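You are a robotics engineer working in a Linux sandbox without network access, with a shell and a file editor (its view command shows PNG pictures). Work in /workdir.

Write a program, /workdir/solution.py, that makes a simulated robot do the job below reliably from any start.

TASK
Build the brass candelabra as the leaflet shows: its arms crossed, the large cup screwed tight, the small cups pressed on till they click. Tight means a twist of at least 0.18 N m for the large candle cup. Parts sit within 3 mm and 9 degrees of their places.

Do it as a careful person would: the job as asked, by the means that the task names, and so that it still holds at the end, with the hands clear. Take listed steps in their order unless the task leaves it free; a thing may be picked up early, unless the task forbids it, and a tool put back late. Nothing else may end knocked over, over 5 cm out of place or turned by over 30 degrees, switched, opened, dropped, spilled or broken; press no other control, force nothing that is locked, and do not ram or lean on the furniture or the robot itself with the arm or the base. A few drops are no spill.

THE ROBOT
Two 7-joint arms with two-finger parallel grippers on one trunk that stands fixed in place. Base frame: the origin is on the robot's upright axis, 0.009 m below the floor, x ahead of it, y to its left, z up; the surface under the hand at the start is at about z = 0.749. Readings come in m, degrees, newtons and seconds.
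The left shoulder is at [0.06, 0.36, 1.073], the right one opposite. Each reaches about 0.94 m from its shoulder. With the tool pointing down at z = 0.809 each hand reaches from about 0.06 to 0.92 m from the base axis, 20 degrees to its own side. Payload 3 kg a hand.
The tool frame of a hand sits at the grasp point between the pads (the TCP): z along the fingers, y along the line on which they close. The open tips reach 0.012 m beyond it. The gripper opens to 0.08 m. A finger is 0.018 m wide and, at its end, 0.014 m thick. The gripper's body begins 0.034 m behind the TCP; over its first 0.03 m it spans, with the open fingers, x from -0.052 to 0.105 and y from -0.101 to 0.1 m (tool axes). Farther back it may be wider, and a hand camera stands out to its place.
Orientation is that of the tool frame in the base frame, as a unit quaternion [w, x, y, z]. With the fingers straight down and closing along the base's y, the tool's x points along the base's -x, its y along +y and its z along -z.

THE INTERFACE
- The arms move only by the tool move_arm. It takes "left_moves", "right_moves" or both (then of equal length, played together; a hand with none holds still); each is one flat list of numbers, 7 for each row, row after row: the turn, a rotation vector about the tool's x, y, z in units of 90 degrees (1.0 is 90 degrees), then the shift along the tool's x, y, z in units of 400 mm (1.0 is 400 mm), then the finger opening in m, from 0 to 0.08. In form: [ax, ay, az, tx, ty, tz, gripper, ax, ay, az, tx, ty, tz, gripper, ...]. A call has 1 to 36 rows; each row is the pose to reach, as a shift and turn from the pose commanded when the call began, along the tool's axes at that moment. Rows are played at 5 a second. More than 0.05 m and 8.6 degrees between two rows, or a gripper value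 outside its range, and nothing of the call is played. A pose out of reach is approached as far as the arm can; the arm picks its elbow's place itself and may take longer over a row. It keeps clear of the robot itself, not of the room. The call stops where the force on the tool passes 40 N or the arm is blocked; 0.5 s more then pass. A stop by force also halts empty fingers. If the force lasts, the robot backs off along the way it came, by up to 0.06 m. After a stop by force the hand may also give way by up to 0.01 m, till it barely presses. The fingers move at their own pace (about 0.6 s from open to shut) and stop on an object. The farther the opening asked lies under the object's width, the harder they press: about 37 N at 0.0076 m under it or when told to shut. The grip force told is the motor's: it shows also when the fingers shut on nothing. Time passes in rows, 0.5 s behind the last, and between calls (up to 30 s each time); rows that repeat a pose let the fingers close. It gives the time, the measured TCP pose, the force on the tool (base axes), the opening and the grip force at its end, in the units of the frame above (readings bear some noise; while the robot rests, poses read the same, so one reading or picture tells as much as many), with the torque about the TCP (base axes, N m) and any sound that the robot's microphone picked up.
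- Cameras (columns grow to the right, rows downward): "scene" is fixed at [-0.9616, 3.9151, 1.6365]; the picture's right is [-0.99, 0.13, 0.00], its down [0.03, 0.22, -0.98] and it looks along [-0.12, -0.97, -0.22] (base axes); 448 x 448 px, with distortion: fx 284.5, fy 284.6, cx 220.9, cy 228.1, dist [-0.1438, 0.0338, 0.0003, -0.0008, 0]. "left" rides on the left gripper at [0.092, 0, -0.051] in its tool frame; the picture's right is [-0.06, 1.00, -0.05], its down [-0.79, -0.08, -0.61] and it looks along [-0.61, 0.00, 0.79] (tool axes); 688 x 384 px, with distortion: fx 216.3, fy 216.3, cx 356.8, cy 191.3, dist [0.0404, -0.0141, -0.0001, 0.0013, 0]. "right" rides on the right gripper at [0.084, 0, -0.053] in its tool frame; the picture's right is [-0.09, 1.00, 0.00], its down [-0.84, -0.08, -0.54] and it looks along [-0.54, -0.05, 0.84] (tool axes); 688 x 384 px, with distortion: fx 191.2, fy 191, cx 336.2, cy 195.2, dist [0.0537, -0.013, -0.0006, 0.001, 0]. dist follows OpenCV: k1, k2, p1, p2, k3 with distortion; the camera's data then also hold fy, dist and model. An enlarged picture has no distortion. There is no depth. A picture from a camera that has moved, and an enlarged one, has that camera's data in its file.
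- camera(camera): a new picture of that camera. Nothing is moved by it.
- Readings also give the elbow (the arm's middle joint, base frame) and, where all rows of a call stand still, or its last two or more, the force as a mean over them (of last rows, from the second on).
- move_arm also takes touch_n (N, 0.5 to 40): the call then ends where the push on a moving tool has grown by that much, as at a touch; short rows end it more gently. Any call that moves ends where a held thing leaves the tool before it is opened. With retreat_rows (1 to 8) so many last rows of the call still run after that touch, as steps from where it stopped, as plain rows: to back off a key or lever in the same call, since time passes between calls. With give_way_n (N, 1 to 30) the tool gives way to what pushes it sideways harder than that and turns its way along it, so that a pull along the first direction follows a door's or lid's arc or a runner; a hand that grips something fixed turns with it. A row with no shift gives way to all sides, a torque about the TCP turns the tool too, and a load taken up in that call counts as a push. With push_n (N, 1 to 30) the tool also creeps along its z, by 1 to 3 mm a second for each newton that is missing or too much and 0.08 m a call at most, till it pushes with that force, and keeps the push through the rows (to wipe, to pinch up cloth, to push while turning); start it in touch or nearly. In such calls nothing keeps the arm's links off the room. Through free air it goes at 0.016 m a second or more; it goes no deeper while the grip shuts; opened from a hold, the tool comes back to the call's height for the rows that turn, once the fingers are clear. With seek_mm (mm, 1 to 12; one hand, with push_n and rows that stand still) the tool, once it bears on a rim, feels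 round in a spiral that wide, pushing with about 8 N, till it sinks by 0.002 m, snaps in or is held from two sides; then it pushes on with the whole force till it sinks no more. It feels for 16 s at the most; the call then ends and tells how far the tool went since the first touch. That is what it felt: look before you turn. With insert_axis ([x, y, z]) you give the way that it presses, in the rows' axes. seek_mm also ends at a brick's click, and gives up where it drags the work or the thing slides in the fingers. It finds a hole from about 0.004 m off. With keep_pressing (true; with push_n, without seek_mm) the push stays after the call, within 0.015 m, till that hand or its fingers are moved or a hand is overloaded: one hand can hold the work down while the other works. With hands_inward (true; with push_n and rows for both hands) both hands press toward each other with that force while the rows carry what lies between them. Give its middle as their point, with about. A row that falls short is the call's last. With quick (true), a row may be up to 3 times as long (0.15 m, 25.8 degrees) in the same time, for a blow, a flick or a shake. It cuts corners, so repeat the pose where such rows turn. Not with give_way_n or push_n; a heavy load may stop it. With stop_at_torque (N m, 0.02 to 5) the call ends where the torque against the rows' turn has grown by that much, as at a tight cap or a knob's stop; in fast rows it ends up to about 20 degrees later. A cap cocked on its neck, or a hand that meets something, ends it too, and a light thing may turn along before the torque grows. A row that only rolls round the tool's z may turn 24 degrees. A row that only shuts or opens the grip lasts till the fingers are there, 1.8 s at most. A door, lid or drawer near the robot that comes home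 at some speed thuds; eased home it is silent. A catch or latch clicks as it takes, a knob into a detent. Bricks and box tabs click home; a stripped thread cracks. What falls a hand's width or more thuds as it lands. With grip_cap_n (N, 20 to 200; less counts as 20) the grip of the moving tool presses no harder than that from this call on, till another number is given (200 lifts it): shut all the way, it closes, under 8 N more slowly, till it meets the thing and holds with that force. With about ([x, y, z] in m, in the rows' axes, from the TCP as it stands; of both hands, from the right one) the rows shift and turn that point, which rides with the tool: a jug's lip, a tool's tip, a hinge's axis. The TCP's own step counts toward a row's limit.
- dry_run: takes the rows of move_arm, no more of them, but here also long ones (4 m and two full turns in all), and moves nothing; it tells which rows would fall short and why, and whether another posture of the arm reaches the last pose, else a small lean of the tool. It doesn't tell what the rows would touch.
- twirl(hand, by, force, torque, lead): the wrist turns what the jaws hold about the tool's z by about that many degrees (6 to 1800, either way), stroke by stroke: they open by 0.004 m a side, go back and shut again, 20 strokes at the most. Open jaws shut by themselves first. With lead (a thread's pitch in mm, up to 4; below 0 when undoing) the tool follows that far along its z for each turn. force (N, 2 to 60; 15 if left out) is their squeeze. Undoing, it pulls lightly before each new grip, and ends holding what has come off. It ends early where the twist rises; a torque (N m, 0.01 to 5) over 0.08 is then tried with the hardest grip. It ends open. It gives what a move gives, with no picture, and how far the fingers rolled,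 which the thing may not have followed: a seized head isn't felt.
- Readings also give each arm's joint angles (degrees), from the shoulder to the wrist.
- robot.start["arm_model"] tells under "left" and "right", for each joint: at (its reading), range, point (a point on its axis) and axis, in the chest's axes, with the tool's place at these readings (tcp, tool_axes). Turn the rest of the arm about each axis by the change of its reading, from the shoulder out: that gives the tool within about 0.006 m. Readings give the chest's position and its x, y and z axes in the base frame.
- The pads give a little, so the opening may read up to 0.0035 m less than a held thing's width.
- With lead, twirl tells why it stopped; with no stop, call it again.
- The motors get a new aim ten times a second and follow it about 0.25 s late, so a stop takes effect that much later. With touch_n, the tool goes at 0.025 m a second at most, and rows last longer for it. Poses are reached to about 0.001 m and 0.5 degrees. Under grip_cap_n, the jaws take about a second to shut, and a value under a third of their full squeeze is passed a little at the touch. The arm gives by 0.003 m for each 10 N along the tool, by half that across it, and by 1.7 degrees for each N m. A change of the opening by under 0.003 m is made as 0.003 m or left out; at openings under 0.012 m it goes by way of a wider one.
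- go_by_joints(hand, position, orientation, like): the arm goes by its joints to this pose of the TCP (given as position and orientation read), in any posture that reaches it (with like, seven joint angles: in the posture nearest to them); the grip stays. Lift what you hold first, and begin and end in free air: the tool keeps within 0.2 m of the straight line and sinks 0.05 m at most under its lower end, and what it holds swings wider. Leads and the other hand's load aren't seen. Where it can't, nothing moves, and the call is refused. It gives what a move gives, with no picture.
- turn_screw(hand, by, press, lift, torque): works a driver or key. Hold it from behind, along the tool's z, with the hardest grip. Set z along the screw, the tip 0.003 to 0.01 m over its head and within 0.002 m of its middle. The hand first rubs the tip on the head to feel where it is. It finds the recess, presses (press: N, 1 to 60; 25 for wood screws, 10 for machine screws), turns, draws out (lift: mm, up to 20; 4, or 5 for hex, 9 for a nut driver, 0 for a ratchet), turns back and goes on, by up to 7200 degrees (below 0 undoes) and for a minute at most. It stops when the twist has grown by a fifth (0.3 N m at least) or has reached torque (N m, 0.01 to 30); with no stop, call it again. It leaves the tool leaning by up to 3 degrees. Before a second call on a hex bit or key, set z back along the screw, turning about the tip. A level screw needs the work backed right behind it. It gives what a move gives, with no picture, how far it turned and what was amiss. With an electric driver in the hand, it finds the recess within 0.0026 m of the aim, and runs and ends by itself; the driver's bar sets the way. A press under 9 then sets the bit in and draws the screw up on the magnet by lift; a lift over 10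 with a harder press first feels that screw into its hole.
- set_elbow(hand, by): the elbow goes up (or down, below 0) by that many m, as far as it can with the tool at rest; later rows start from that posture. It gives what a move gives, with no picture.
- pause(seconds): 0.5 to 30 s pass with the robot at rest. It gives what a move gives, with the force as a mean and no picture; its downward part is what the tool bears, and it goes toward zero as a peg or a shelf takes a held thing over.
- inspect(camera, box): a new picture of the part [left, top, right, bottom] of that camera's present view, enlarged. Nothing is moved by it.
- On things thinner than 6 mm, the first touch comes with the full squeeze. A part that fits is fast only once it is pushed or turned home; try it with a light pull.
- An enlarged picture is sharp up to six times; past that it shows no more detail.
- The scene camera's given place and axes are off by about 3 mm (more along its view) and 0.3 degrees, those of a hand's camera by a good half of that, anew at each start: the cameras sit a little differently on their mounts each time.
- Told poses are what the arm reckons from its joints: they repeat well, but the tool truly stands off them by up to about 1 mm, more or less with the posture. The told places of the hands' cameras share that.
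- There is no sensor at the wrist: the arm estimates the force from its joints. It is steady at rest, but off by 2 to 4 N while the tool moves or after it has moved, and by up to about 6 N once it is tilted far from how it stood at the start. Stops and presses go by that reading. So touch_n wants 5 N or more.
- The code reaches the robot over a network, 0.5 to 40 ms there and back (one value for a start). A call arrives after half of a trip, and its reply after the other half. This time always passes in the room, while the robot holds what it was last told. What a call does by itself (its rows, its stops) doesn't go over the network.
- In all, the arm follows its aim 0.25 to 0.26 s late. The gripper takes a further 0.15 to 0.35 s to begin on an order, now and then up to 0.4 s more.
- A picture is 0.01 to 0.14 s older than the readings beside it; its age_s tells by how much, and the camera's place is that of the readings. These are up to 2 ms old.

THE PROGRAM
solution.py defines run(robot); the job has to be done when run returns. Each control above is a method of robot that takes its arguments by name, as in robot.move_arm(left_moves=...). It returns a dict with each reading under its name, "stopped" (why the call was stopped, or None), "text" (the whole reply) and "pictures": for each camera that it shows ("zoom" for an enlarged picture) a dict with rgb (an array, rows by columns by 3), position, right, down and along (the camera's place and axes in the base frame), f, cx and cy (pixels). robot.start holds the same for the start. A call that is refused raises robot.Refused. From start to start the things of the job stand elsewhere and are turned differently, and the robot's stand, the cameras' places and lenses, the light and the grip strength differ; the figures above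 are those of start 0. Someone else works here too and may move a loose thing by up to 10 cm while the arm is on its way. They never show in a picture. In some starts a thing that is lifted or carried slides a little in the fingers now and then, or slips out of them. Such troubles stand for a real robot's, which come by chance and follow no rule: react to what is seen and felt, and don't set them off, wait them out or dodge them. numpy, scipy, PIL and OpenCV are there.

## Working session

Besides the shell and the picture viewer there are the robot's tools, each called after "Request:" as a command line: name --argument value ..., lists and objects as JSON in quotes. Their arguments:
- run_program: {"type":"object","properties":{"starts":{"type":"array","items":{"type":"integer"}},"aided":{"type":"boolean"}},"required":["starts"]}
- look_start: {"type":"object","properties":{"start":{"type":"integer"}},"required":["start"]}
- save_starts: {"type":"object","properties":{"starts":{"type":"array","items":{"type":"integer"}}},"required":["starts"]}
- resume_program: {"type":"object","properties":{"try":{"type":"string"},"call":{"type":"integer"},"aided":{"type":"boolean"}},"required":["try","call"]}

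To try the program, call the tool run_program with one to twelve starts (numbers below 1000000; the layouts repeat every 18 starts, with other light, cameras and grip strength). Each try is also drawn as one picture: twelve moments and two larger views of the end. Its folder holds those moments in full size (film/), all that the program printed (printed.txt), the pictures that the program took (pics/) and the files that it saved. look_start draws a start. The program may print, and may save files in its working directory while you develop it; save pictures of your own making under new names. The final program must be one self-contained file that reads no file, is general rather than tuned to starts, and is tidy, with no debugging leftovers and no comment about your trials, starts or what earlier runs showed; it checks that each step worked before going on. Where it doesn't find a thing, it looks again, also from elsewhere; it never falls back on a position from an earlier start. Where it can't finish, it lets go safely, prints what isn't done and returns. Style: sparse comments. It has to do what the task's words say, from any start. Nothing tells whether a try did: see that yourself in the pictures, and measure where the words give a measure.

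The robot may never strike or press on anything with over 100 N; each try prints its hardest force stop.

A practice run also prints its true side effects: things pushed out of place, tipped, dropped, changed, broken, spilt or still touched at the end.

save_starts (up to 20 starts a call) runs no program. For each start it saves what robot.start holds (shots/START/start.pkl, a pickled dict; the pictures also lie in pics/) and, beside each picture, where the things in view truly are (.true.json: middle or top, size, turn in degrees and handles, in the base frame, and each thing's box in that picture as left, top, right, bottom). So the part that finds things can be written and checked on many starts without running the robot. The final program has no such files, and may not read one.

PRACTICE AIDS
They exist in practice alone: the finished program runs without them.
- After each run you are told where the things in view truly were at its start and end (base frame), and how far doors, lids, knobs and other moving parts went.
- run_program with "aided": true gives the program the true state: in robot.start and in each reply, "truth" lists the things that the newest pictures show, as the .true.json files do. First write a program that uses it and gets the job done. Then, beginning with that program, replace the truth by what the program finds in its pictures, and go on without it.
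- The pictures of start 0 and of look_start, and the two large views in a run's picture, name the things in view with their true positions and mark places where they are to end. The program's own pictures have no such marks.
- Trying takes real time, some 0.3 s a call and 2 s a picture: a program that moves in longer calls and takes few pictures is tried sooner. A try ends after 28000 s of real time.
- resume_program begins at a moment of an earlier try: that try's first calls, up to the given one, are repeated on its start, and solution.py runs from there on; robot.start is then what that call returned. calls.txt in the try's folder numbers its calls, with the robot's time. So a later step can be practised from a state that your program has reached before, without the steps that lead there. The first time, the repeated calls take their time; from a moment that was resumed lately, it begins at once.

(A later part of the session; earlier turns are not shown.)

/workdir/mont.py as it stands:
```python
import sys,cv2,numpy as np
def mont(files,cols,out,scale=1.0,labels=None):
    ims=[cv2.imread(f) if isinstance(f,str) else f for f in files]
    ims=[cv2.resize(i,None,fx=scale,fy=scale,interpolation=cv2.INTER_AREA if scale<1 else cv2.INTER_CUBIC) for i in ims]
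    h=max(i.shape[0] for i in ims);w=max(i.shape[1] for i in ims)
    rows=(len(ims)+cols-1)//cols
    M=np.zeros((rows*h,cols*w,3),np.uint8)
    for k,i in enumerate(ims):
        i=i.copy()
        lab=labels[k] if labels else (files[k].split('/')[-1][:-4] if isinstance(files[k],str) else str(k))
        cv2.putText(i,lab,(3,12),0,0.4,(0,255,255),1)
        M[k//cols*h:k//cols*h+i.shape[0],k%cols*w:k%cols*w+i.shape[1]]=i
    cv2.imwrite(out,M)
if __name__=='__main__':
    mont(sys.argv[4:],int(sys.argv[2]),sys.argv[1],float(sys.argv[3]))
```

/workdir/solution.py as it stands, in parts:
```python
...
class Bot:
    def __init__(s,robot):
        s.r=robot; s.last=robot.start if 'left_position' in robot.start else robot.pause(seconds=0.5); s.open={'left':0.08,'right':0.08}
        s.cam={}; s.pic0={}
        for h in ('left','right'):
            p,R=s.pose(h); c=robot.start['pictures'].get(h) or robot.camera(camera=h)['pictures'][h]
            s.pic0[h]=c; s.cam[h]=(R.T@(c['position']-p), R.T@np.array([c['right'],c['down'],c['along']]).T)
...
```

```bash
cd /workdir
mkdir -p src; cat > src/a_shapes.py <<'E'
"""Builds the brass candelabra, finding its parts by fitting their shapes to the hands' pictures."""
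import itertools

import cv2
import numpy as np
from scipy.optimize import minimize
from scipy.spatial.transform import Rotation

UP = np.array([0.0, 0.0, 1.0])
HANDS = ("left", "right")
SIDE = {"left": 1, "right": -1}


class Trouble(Exception):
    """A step did not work."""


def turn_x(angle):
    c, s = np.cos(np.radians(angle)), np.sin(np.radians(angle))
    return np.array([[1, 0, 0], [0, c, -s], [0, s, c]])


def turn_y(angle):
    c, s = np.cos(np.radians(angle)), np.sin(np.radians(angle))
    return np.array([[c, 0, s], [0, 1, 0], [-s, 0, c]])


def turn_z(angle):
    c, s = np.cos(np.radians(angle)), np.sin(np.radians(angle))
    return np.array([[c, -s, 0], [s, c, 0], [0, 0, 1]])


def turn(vector):
    return cv2.Rodrigues(np.radians(np.asarray(vector, float)))[0]


def turn_vector(R):
    return Rotation.from_matrix(R).as_rotvec(degrees=True)


def wrap(angle, period=360):
    return (angle + period / 2) % period - period / 2


def heading(vector):
    return float(np.degrees(np.arctan2(vector[1], vector[0])))


def norm(vector):
    return float(np.linalg.norm(vector))


def unit(vectors):
    return vectors / np.maximum(np.linalg.norm(vectors, axis=-1, keepdims=True), 1e-12)


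def along_line(a, b, step):
    count = max(1, round(norm(np.subtract(b, a)) / step))
    return a + np.outer((np.arange(count) + 0.5) / count, np.subtract(b, a))


def corners(low, high):
    return np.array(list(itertools.product(*zip(low, high))), float)


def ring(radius, z, count, x=0.0):
    angle = np.arange(count) * 2 * np.pi / count
    return np.c_[x + radius * np.cos(angle), radius * np.sin(angle), np.full(count, float(z))]


# ---------------------------------------------------------------- shapes, in mm at nominal size

class Lathe:
    """A turned solid; its section (radius, height) runs outward, up and back inward."""

    def __init__(self, section, creases=(), x=0.0):
        self.section = np.array(section, float)
        self.creases = [section.index(point) for point in creases]
        self.origin = np.array([x, 0.0, 0.0])
        self.sides = np.roll(self.section, -1, 0) - self.section
        self.normals = unit(np.c_[self.sides[:, 1], -self.sides[:, 0]])
        self.low = self.section[:, 1].min() - 1
        outline = np.round((self.section - [0, self.low]) * 10).astype(np.int32)
        solid = np.zeros(outline.max(0)[::-1] + 10, np.uint8)
        self.solid = cv2.erode(cv2.fillPoly(solid, [outline], 1), np.ones((5, 5))) > 0
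        self.pieces = [np.r_[ring(*a, 20, x), ring(*(a + d), 20, x)]
                       for a, d in zip(self.section, self.sides) if d[1] > 0]
        rim = [p for a, d in zip(self.section, self.sides) if d[1] > 0 for p in (a, *along_line(a, a + d, 8), a + d)]
        self.skin = np.concatenate([ring(r, z, max(6, int(r * 1.2)), x) for r, z in rim])

    def inside(self, points):
        radius = np.hypot(points[..., 0] - self.origin[0], points[..., 1])
        rows = np.clip((points[..., 2] - self.low) * 10 + 0.5, 0, self.solid.shape[0] - 1).astype(int)
        return self.solid[rows, np.minimum(radius * 10 + 0.5, self.solid.shape[1] - 1).astype(int)]

    def edges(self, eye, step):
        eye = eye - self.origin
        away, bearing = max(np.hypot(*eye[:2]), 1e-6), np.arctan2(eye[1], eye[0])
        for i, ((r, z), side, (nr, nz)) in enumerate(zip(self.section, self.sides, self.normals)):
            if r > 0:
                points = ring(r, z, int(np.clip(2 * np.pi * r / step, 24, 120)))
                outward = points[:, :2] @ eye[:2] / r - r
                before, after = (n[0] * outward + n[1] * (eye[2] - z) > 0 for n in self.normals[[i - 1, i]])
                points = points[before | after if i in self.creases else before != after]
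                yield points + self.origin, np.cross(UP, points) / r
            if abs(nr) > 1e-6:
                cosine = (nr * r - nz * (eye[2] - z)) / (nr * away)
                for angle in bearing + np.arccos(cosine) * np.array([-1, 1]) if abs(cosine) < 1 else ():
                    plane = np.array([[np.cos(angle), np.sin(angle), 0], UP])
                    points = along_line(self.section[i], self.section[i] + side, step) @ plane
                    yield points + self.origin, np.tile(unit(side @ plane), (len(points), 1))


class Tube:
    """A round bar bent in the x-z plane."""

    def __init__(self, path, radius):
        path = np.array([[x, 0, z] for x, z in path], float)
        self.radius = radius
        self.line = np.concatenate([along_line(a, b, 2.0) for a, b in zip(path, path[1:])])
        self.way = unit(np.gradient(self.line, axis=0))
        ball = radius * unit(np.r_[corners([-1] * 3, [1] * 3), np.eye(3), -np.eye(3)])
        self.pieces = [np.r_[a + ball, b + ball] for a, b in zip(path, path[1:])]
        self.skin = (self.line[::3, None] + ball[8:]).reshape(-1, 3)
        sheet = np.ones((120, 480), np.uint8)
        cv2.polylines(sheet, [np.round(path[:, ::2] * 2 + [240, 20]).astype(np.int32)], False, 0)
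        self.distance = cv2.distanceTransform(sheet, cv2.DIST_L2, 5) / 2

    def inside(self, points):
        rows = np.clip(points[..., 2] * 2 + 20.5, 0, 119).astype(int)
        cols = np.clip(points[..., 0] * 2 + 240.5, 0, 479).astype(int)
        return np.hypot(self.distance[rows, cols], points[..., 1]) < self.radius - 0.6

    def edges(self, eye, step):
        across = self.radius * unit(np.cross(self.way, eye - self.line))
        yield self.line + across, self.way
        yield self.line - across, self.way


class Square:
    """An upright square bar or, without height, the rim of a square hole."""

    def __init__(self, side, low, high):
        self.half, self.low, self.high = side / 2, low, high
        self.plan = self.half * np.array([[1, 1, 0], [-1, 1, 0], [-1, -1, 0], [1, -1, 0]], float)
        self.pieces = [np.r_[self.plan + low * UP, self.plan + high * UP]]
        self.skin = np.concatenate([along_line(c + low * UP, c + high * UP, 8) for c in self.plan])

    def inside(self, points):
        within = np.abs(points[..., :2]).max(-1) < self.half - 0.2
        return within & (points[..., 2] > self.low) & (points[..., 2] < self.high - 0.2)

    def edges(self, eye, step):
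        for a, b in zip(self.plan, np.roll(self.plan, -1, 0)):
            for end in (b + self.high * UP, a + self.low * UP)[:1 + (self.high > self.low)]:
                points = along_line(a + self.high * UP, end, step)
                yield points, np.tile(unit(end - a - self.high * UP), (len(points), 1))


class Shape:
    def __init__(self, name, *solids):
        self.name, self.solids = name, solids
        self.pieces = [piece for solid in solids for piece in solid.pieces]
        self.hull = np.concatenate(self.pieces)
        self.cuts = np.cumsum([len(piece) for piece in self.pieces])[:-1]
        skin = np.concatenate([solid.skin for solid in solids])
        self.skin = skin[np.unique(np.round(skin / 4), axis=0, return_index=True)[1]]
        self.height, self.radius = self.hull[:, 2].max(), self.hull[:, 0].max()

    def edges(self, eye, step):
        """Points on the edges that are seen from the eye, and their directions."""
        found = [edge for solid in self.solids for edge in solid.edges(eye, step)]
        points, ways = (np.concatenate(column) for column in zip(*found))
        depths = np.r_[0.5:20:1.0, 20:2 * max(self.height, self.radius):2.5]
        sight = points[:, None] + unit(eye - points)[:, None] * depths[:, None]
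        seen = ~np.any([solid.inside(sight).any(1) for solid in self.solids], 0)
        return points[seen], ways[seen]


BOSS, SHOULDER, TIP, HUB, PEG = 32.0, 178.0, 206.0, 18.0, 36.0
THREAD = Lathe([(0, SHOULDER), (3.7, SHOULDER), (3.7, 204.8), (2.8, TIP), (0, TIP)])


def saucer(x=0.0):
    section = [(0, 21), (5, 21), (19, 26), (20, 29), (18.5, 29), (10, 25), (9, 28), (3.4, 28), (3.4, 34.8),
               (2.2, PEG), (0, PEG)]
    return Lathe(section, [(20, 29), (9, 28)], x)


def arm_shape(name, reach):
    bend = [(11, 10.5), (0.24 * reach, 14), (0.32 * reach, 15), (0.42 * reach, 13), (0.55 * reach, 7.5),
            (0.68 * reach, 4), (0.8 * reach, 3), (0.92 * reach, 4.3), (reach - 1.7, 7.3), (reach, 12), (reach, 21)]
    hub = Lathe([(0, 0), (12.5, 0), (12.5, HUB), (0, HUB)], [(12.5, HUB)])
    tubes = [Tube([(way * x, z) for x, z in bend], 3.3) for way in (1, -1)]
    return Shape(name, hub, Square(10, HUB, HUB), saucer(reach), saucer(-reach), *tubes)


def rod_shape(low):
    return Shape("rod", THREAD, *([Square(9, low, SHOULDER)] if low < SHOULDER else []))


DISC = Shape("disc", Lathe([(0, 0), (60, 0), (60, 3), (57, 6), (45, 11), (30, 16), (20, 20), (13, 26), (14, 29),
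                            (14, BOSS), (0, BOSS)], [(14, BOSS)]))
FOOT = Shape("foot", *DISC.solids, *rod_shape(BOSS).solids)
TALL = Shape("tall stem piece", Lathe(
    [(7.9, 0), (14, 0), (14, 3), (11, 6), (16, 12), (18, 20), (16, 28), (10, 41), (10, 48), (12.5, 50), (12.5, 60),
     (7.9, 60), (6.9, 59), (6.9, 1)], [(14, 0), (12.5, 60), (7.9, 60), (6.9, 59), (7.9, 0), (6.9, 1)]))
BALL = Shape("stem ball", Lathe(
    [(7.9, 0), (11, 0), (16, 3), (18, 6), (18, 18), (16, 21), (11, 24), (7.9, 24), (6.9, 23), (6.9, 1)],
    [(11, 0), (11, 24), (6.9, 23), (6.9, 1)]))
SPOOL = Shape("stem spool", Lathe(
    [(7.9, 0), (12.5, 0), (12.5, 3), (10.5, 5), (10.5, 23), (12.5, 25), (12.5, 28), (7.9, 28), (6.9, 27), (6.9, 1)],
    [(12.5, 0), (12.5, 28), (7.9, 28), (6.9, 27), (7.9, 0), (6.9, 1)]))
PAN = Shape("drip pan", Lathe(
    [(5.5, 0), (11, 0), (11, 8), (25, 11), (26, 14), (24.5, 14), (12, 10), (10, 14), (5.5, 14), (4.5, 13), (4.5, 1)],
    [(11, 0), (26, 14), (10, 14), (4.5, 13), (4.5, 1)]))
LARGE = Shape("large cup", Lathe(
    [(4.5, 0), (11, 0), (11, 3), (9.5, 6), (14, 18), (14, 36), (15, 40), (12, 40), (12, 20), (0, 20), (0, 16),
     (4.5, 16)], [(11, 0), (15, 40), (12, 40), (4.5, 0)]))
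SMALL = Shape("small cup", Lathe(
    [(3.6, 0), (9, 0), (9, 3), (7.5, 6), (12, 9), (12, 26), (13, 30), (10.5, 30), (10.5, 12), (0, 12), (0, 9),
     (3.6, 9)], [(9, 0), (13, 30), (10.5, 30), (3.6, 0)]))
SAUCER = Shape("saucer", saucer())
LONG, SHORT = arm_shape("long arm", 95.0), arm_shape("short arm", 66.0)
ARMS = {LONG: 95.0, SHORT: 66.0}
STACK = {TALL: 32.0, BALL: 92.0, LONG: 116.0, SPOOL: 134.0, SHORT: 162.0, PAN: 180.0, LARGE: 194.0}
COUNT = {**dict.fromkeys(STACK, 1), SMALL: 4}


class Body:
    """A shape at a place; scale is in metres for each nominal millimetre."""

    def __init__(self, shape, p, R, scale):
        self.shape, self.p, self.R, self.scale = shape, np.array(p, float), R, scale
        self.score = 0.0

    def world(self, points):
        return self.p + self.scale * np.asarray(points, float) @ self.R.T

    def local(self, points):
        return (points - self.p) @ self.R / self.scale

    def on_axis(self, height):
        return self.world(height * UP)

    @property
    def centre(self):
        return self.on_axis(self.shape.height / 2)

    @property
    def tilt(self):
        return float(np.degrees(np.arccos(np.clip(self.R[2, 2], -1, 1))))

    def moved(self, shift=(0, 0, 0), spin=(0, 0, 0), growth=0.0, pivot=None):
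        pivot, R = self.p if pivot is None else pivot, turn(spin)
        return Body(self.shape, pivot + shift + R @ (self.p - pivot), R @ self.R, self.scale * (1 + growth))

    def carried(self, p, R):
        return Body(self.shape, p + R @ self.p, R @ self.R, self.scale)

    def seen_from(self, p, R):
        return self.carried(-R.T @ p, R.T)

    def with_shape(self, shape):
        return Body(shape, self.p, self.R, self.scale)


E
cat > src/b_vision.py <<'E'
# ---------------------------------------------------------------- pictures

class Camera:
    def __init__(self, p, R, focus, centre, size, dist=None):
        self.p, self.R, self.size, self.dist = p, R, size, dist
        self.focus, self.centre = np.array(focus, float), np.array(centre, float)

    def adjusted(self, error):
        """The camera moved on its mount by three shifts (m) and three turns (degrees)."""
        return Camera(self.p + self.R @ error[:3], self.R @ turn(error[3:]), self.focus, self.centre, self.size,
                      self.dist)

    def project(self, points):
        local = (points - self.p) @ self.R
        flat = local[..., :2] / np.maximum(local[..., 2:], 1e-3)
        if self.dist is not None:
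            k1, k2, p1, p2, k3 = self.dist
            x, y = np.moveaxis(np.clip(flat, -3, 3), -1, 0)
            r2 = np.minimum(x * x + y * y, 4.5)
            skew = np.stack([2 * p1 * x * y + p2 * (r2 + 2 * x * x), p1 * (r2 + 2 * y * y) + 2 * p2 * x * y], -1)
            flat = flat * (1 + r2 * (k1 + r2 * (k2 + r2 * k3)))[..., None] + skew
        return flat * self.focus + self.centre

    def rays(self, pixels):
        flat = (np.asarray(pixels, float) - self.centre) / self.focus
        if self.dist is not None:
            flat = cv2.undistortPoints(flat.reshape(-1, 1, 2), np.eye(3), self.dist).reshape(flat.shape)
        return unit(np.concatenate([flat, np.ones_like(flat[..., :1])], -1)) @ self.R.T

    def on_level(self, pixels, z):
        rays = self.rays(pixels)
        return self.p + rays * (z - self.p[2]) / np.minimum(rays[..., 2:], -1e-3)

    def shows(self, pixels, border=2):
        return np.all((pixels >= border) & (pixels <= np.array(self.size) - 1 - border), -1)

    def facing(self, point, half, pixel):
        """An ideal camera at the same place that looks straight at the point."""
        along = unit(point - self.p)
        right = unit(np.cross(self.R[:, 1], along))
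        count, focus = 2 * int(half / pixel) + 1, norm(point - self.p) / pixel
        return Camera(self.p, np.c_[right, np.cross(along, right), along], (focus, focus), (count // 2,) * 2,
                      (count, count))

    def grid(self):
        return np.stack(np.meshgrid(*map(np.arange, self.size)), -1)

    def draw(self, pieces, mask=None):
        mask = np.zeros(self.size[::-1], np.uint8) if mask is None else mask
        for pixels in pieces:
            hull = cv2.convexHull(np.clip(pixels * 16, -1e6, 1e6).astype(np.int32))
            cv2.fillConvexPoly(mask, hull, 1, cv2.LINE_8, 4)
        return mask

    def outline(self, body, mask=None):
        return self.draw(np.split(self.project(body.world(body.shape.hull)), body.shape.cuts), mask)


def hand_pieces(opening):
    """Convex pieces of the fingers and the palm, in the tool frame."""
    pieces = [corners((-0.02, -0.11, -0.05), (0.026, 0.11, -0.034))]
    for way in (1, -1):
        inner = opening / 2
        pad = corners((-0.0105, inner, -0.007), (0.0105, inner + 0.017, 0.0135))
        knuckle = corners((-0.012, inner + 0.008, -0.006), (0.012, inner + 0.018, -0.004))
        root = corners((-0.014, inner + 0.02, -0.04), (0.014, inner + 0.045, -0.034))
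        pieces += [pad * [1, way, 1], np.r_[knuckle, root] * [1, way, 1]]
    return pieces


def sample(image, pixels):
    pixels = np.asarray(pixels, np.float32)
    rows = pixels.reshape(-1, pixels.shape[-2], 2)
    values = cv2.remap(image, rows, None, cv2.INTER_LINEAR, borderMode=cv2.BORDER_REPLICATE)
    return values.reshape(pixels.shape[:-1] + image.shape[2:])


def grow(mask, radius):
    size = 2 * max(1, int(round(abs(radius)))) + 1
    kernel = cv2.getStructuringElement(cv2.MORPH_ELLIPSE, (size, size))
    return (cv2.dilate if radius > 0 else cv2.erode)(mask.astype(np.uint8), kernel)


def tones(rgb):
    """Redness, blueness and brightness, as logarithms."""
    r, g, b = np.moveaxis(np.log(rgb + 6.0), -1, 0)
    return np.stack([r - g, b - g, (r + 2 * g + b) / 4], -1)


class Shot:
    def __init__(self, rgb, camera, tool, opening):
        self.camera, self.tool = camera, tool
        self.image = cv2.GaussianBlur(rgb.astype(np.float32), (0, 0), 0.9)
        self.hidden = camera.draw([camera.project(tool[0] + piece @ tool[1].T) for piece in hand_pieces(opening)])
        slope = np.linalg.norm(self.image[::3, 2::3] - self.image[::3, :-2:3], axis=-1) / 2
        self.grain = max(0.25, float(np.percentile(slope, 35)))

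    def open_at(self, pixels, border=2):
        return self.camera.shows(pixels, border) & (sample(self.hidden, pixels) == 0)

    def mat_tone(self, points):
        """The commonest tone at these points of the table."""
        pixels = self.camera.project(points)
        seen = self.open_at(pixels)
        values = tones(sample(self.image, pixels[seen]) if seen.sum() > 20 else self.image[::20, ::20].reshape(-1, 3))
        values = values[::1 + len(values) // 400]
        alike = np.linalg.norm((values[:, None] - values) * [1, 1, 0.2], axis=-1) < 0.07
        votes = alike.sum(1) * np.where(values[:, 0] + values[:, 1] < -0.1, 1.0, 0.3)
        return np.median(values[alike[votes.argmax()]], 0)

    def unlike(self, mat):
        """From 0 where the picture shows the mat to 1 where it shows anything else."""
        red, blue, light = np.moveaxis(tones(self.image) - mat, -1, 0)
        colour = np.maximum(np.hypot(red, blue) / 0.24, (red - blue) / 0.22)
        return np.clip(2 * np.maximum(colour, np.abs(light + 0.1) / 0.85) - 1.5, 0, 1).astype(np.float32)


# ---------------------------------------------------------------- fitting shapes to edges

class Trace:
    """The picture's edges on short lines across a body's expected edges."""

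    def __init__(self, shot, camera, body, reach):
        distance = max(0.03, (body.centre - camera.p) @ camera.R[:, 2])
        self.per_mm = camera.focus[0] * body.scale / distance
        points, ways = body.shape.edges(body.local(camera.p), max(0.6, 4 / self.per_mm))
        pixels = camera.project(body.world(points))
        tangents = camera.project(body.world(points + 0.1 * ways)) - pixels
        keep = shot.open_at(pixels, 4) & (np.linalg.norm(tangents, axis=1) > 0.02 * self.per_mm)
        self.share = keep.mean()
        if keep.sum() < 12:
            raise Trouble(f"the {body.shape.name} is out of view")
        self.points, self.pixels, tangents = points[keep], pixels[keep], unit(tangents[keep])
        self.normals = tangents[:, ::-1] * [1, -1]
        self.half = int(np.clip(reach * self.per_mm, 4, 70)) + 2
        self.offsets = np.arange(-self.half, self.half + 1)
        lines = self.pixels[:, None] + self.normals[:, None] * self.offsets[:, None]
        colours = np.mean([sample(shot.image, lines + k * tangents[:, None]) for k in (-2, 0, 2)], 0)
        slope = np.linalg.norm(np.gradient(colours, axis=1), axis=-1)
        left, middle, right = slope[:, :-2], slope[:, 1:-1], slope[:, 2:]
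        peak = (middle > left) & (middle >= right)
        strength = np.clip(middle / shot.grain - 1.5, 0, None)
        self.strength = np.pad(peak * strength / (strength + 2.5), ((0, 0), (1, 1))).astype(np.float32)
        fraction = peak * 0.5 * (left - right) / np.minimum(left - 2 * middle + right, -1e-6)
        self.places = self.offsets + np.pad(fraction, ((0, 0), (1, 1)))

    def shift(self, camera, body):
        return ((camera.project(body.world(self.points)) - self.pixels) * self.normals).sum(1)

    def support(self, shifts, width):
        """How much edge lies under the points, for each row of shifts."""
        near = self.strength.copy()
        for k in range(1, min(int(2.5 * width) + 1, self.half)):
            fade = np.exp(-0.5 * (k / width) ** 2)
            near[:, k:] = np.maximum(near[:, k:], fade * self.strength[:, :-k])
            near[:, :-k] = np.maximum(near[:, :-k], fade * self.strength[:, k:])
        near[:, [0, -1]] = 0
        columns = np.clip(shifts + self.half + 0.5, 0, 2 * self.half).astype(int)
        return near[np.arange(len(near)), columns].mean(-1)

    def nearest(self, shifts, width):
        weights = self.strength * np.exp(-0.5 * ((self.places - shifts[:, None]) / width) ** 2)
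        rows, best = np.arange(len(weights)), weights.argmax(1)
        return self.places[rows, best], weights[rows, best]


def fit(scene, spread, reach):
    """Finds the numbers x for which the (shot, camera, body) of scene(x) lie best on the pictures' edges.

    spread tells how far each number may be off, reach how far the edges may (mm). Gives x and a score, 0 to 1.
    """
    spread = np.array(spread, float)
    x, axes, chance = np.zeros(len(spread)), np.eye(len(spread)), np.random.default_rng(0)
    for share, search in ((1.0, True), (0.4, True), (0.15, False), (0.0, False)):
        span = max(reach * share, 0.6)
        traces = [Trace(*view, span) for view in scene(x * spread)]
        nudged = [scene((x + 0.01 * axis) * spread) for axis in axes]
        slopes = [np.array([trace.shift(*views[i][1:]) for views in nudged]).T / 0.01 for i, trace in enumerate(traces)]
        step = np.zeros(len(x))
        if search:
            effect = np.mean([J.T @ J / len(J) / t.per_mm ** 2 for t, J in zip(traces, slopes)], 0)
            mixing = np.linalg.cholesky(np.linalg.inv(axes + effect / (0.4 * span) ** 2))
            best = step[None]
            for size, count in ((1.0, 1200), (0.35, 500), (0.12, 300)):
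                steps = np.r_[best, best[chance.integers(len(best), size=count)]
                              + size * chance.normal(size=(count, len(x))) @ mixing.T]
                scores = np.mean([t.support(steps @ J.T, max(1.0, 0.08 * span * size ** 0.5 * t.per_mm))
                                  for t, J in zip(traces, slopes)], 0) - 0.003 * ((x + steps) ** 2).sum(1)
                best = steps[np.argsort(-scores)[:10]]
            step = best[0]
        for width in (2.0, 1.5, 1.2, 1.2):
            normal, pull, scores = axes.copy(), -x, []
            for trace, J in zip(traces, slopes):
                tolerance = width * max(1.0, 0.13 * trace.per_mm)
                places, weights = trace.nearest(J @ step, tolerance)
                normal += J.T @ (J * weights[:, None]) / tolerance ** 2
                pull = pull + J.T @ (weights * places) / tolerance ** 2
                scores.append(weights.mean())
            step = np.linalg.solve(normal, pull)
        x = x + step
    return x * spread, float(np.mean(scores))


def locate(shots, body, shift, spin=(0, 0, 0), reach=4.0, pivot=None):
    """Fits a body that is off by about shift (mm) and spin (degrees) along and about the base's axes."""
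    spread = np.r_[np.multiply(shift, 1e-3), spin]
    free = np.eye(6)[spread > 0]
    pivot = body.centre if pivot is None else pivot

    def placed(x):
        return body.moved(*np.split(x @ free, 2), pivot=pivot)

    x, score = fit(lambda x: [(shot, shot.camera, placed(x)) for shot in shots], free @ spread, reach)
    found = placed(x)
    found.score = score
    return found


E
cat > dv.py <<'E'
import glob,pickle,time,sys
_src=''.join(open(f).read() for f in sorted(glob.glob('/workdir/src/[a-y]_*.py')))
open('/tmp/all.py','w').write(_src)
exec(compile(_src,'/tmp/all.py','exec'))
from mont import mont
np.set_printoptions(precision=4,suppress=True,linewidth=170)
def cam_of(p):
    R=np.array([p['right'],p['down'],p['along']]).T; u,_,v=np.linalg.svd(R)
    return Camera(np.array(p['position']),u@v,(p['f'],p.get('fy',p['f'])),(p['cx'],p['cy']),p['rgb'].shape[1::-1],np.array(p['dist'],float) if 'dist' in p else None)
def overlay(shot,bodies,cam=None,n=300,half=None,P=None):
    cam=cam or shot.camera
    b=bodies[0]; half=half or 1.25*b.scale*np.hypot(b.shape.radius,b.shape.height/2)
    v=cam.facing(b.centre if P is None else P,half,2*half/n)
    im=np.clip(255*(sample(shot.image,cam.project(v.p+v.rays(v.grid())))/255)**0.75,0,255).astype(np.uint8)[...,::-1].copy()
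    for b in bodies:
        pts,_=b.shape.edges(b.local(cam.p),half*50)
        for u,w in np.round(v.project(b.world(pts))).astype(int):
            if 0<=u<im.shape[1] and 0<=w<im.shape[0]: im[w,u]=(255,0,255)
    return im[::-1,::-1][:n,:n].copy()
E
cat > t1.py <<'E'
from dv import *
D=pickle.load(open('runs/005_start0/data.pkl','rb'))['pics']
K={'tall':TALL,'ball':BALL,'long':LONG,'spool':SPOOL,'short c':SHORT,'pan':PAN,'large':LARGE,'small':SMALL}
S=1.05e-3
items=[]
for i,p in enumerate(D):
    shot=Shot(p['rgb'],cam_of(p),p['tool'][p['hand']],0.08)
    if p['tag']=='foot':
        b=Body(rod_shape(150) if i<4 else DISC,[0.66,-0.011,0.749],turn_z(3),S)
    else:
        k=[k for k in K if k in p['tag']][0]; sh=K[k]
        t=min([t for t in p['truth'] if k in t['name']] or [dict(centre=p['P'],yaw=0,tilt=0)],key=lambda t:norm(t['centre']-p['P']))
        R=turn_z(t['yaw'])
        if 'under' in p['tag']:
            o='left' if p['hand']=='right' else 'right'; R=p['tool'][o][1]@np.diag([-1,1,-1])
        elif t['tilt']>80: R=R@turn_x(90)
        b=Body(sh,t['centre']-R[:,2]*sh.height/2*S,R,S)
    items.append((i,shot,b))
if __name__=='__main__':
  ims=[];labs=[]
  for i,shot,b in items:
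    t=time.time(); f=locate([shot],b,(1.5,1.5,1.5),(1,1,2),4,b.on_axis(190) if i<4 else None); print(i,b.shape.name,(f.centre-b.centre).round(4)*1e3,round(f.score,2),round(time.time()-t,2),end=' | ')
    ims.append(overlay(shot,[f],P=b.on_axis(190) if i<4 else D[i]['P'] if b.shape in ARMS else None,half=0.025 if i<4 else (0.11 if i in(17,26) else 0.04) if b.shape in ARMS else None,n=320));labs.append(f'{i} {f.score:.2f}')
  sel=[0,2,4,5,7,9,11,13,15,17,18,26,20,22,25,29,31,32,33,34]
  mont([ims[i] for i in sel],5,'v/a.png',1,[labs[i] for i in sel])
E
python3 t1.py
```

```text
0 rod [ 0.6  0.2 -0. ] 0.78 0.03 | 1 rod [-0.2  0.1 -0.2] 0.78 0.03 | 2 rod [ 0.6  2.7 -2. ] 0.59 0.03 | 3 rod [-0.6 -0.5  2.2] 0.56 0.02 | 4 disc [-0.2  0.5  0.9] 0.57 0.01 | 5 disc [-1.4  0.8 -0.7] 0.67 0.01 | 6 disc [ 0.5 -1.2 -1.3] 0.57 0.01 | 7 tall stem piece [-3.9 -0.4  1.7] 0.59 0.03 | 8 tall stem piece [-3.9 -0.2  1.7] 0.57 0.03 | 9 tall stem piece [-0.6 -0.8  0.3] 0.6 0.02 | 10 tall stem piece [-1.3 -1.1  0.2] 0.67 0.04 | 11 stem ball [ 0.6 -0.   0.5] 0.47 0.02 | 12 stem ball [-2.  -0.4  1.8] 0.44 0.02 | 13 stem ball [-0.1  2.5 -1.2] 0.66 0.01 | 14 stem ball [ 0.6  0.2 -1.6] 0.46 0.02 | 15 long arm [ 0.9 -2.9 -0.4] 0.64 0.08 | 16 long arm [ 0.8 -3.3 -0.3] 0.69 0.09 | 17 long arm [ 0.3  1.  -0.7] 0.63 0.06 | 18 long arm [-0.5 -0.3 -0.8] 0.68 0.08 | 19 long arm [-0.5 -0.3 -0.4] 0.56 0.06 | 20 stem spool [-1.2  0.3  1.4] 0.53 0.03 | 21 stem spool [-1.4  0.1  1.2] 0.52 0.02 | 22 stem spool [-0.2  2.5 -0.6] 0.76 0.01 | 23 stem spool [ 0.1  6.2 -1.4] 0.52 0.03 | 24 short arm [0.4 0.6 0.4] 0.54 0.07 | 25 short arm [-0.2  1.8 -0. ] 0.55 0.07 | 26 short arm [-1.  -0.1  1.1] 0.62 0.05 | 27 short arm [-1.  -0.3  1.4] 0.55 0.06 | 28 short arm [-0.8  0.4  0.5] 0.62 0.05 | 29 drip pan [-1.6 -0.2  0.7]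 0.8 0.02 | 30 drip pan [-1.4  0.3  0.5] 0.82 0.02 | 31 drip pan [-1.   0.6 -0. ] 0.76 0.01 | 32 drip pan [-0.5 -0.5  0. ] 0.74 0.02 | 33 large cup [-0.8 -0.   0.7] 0.58 0.01 | 34 small cup [-2.2 -1.   1.7] 0.66 0.01 | 
```

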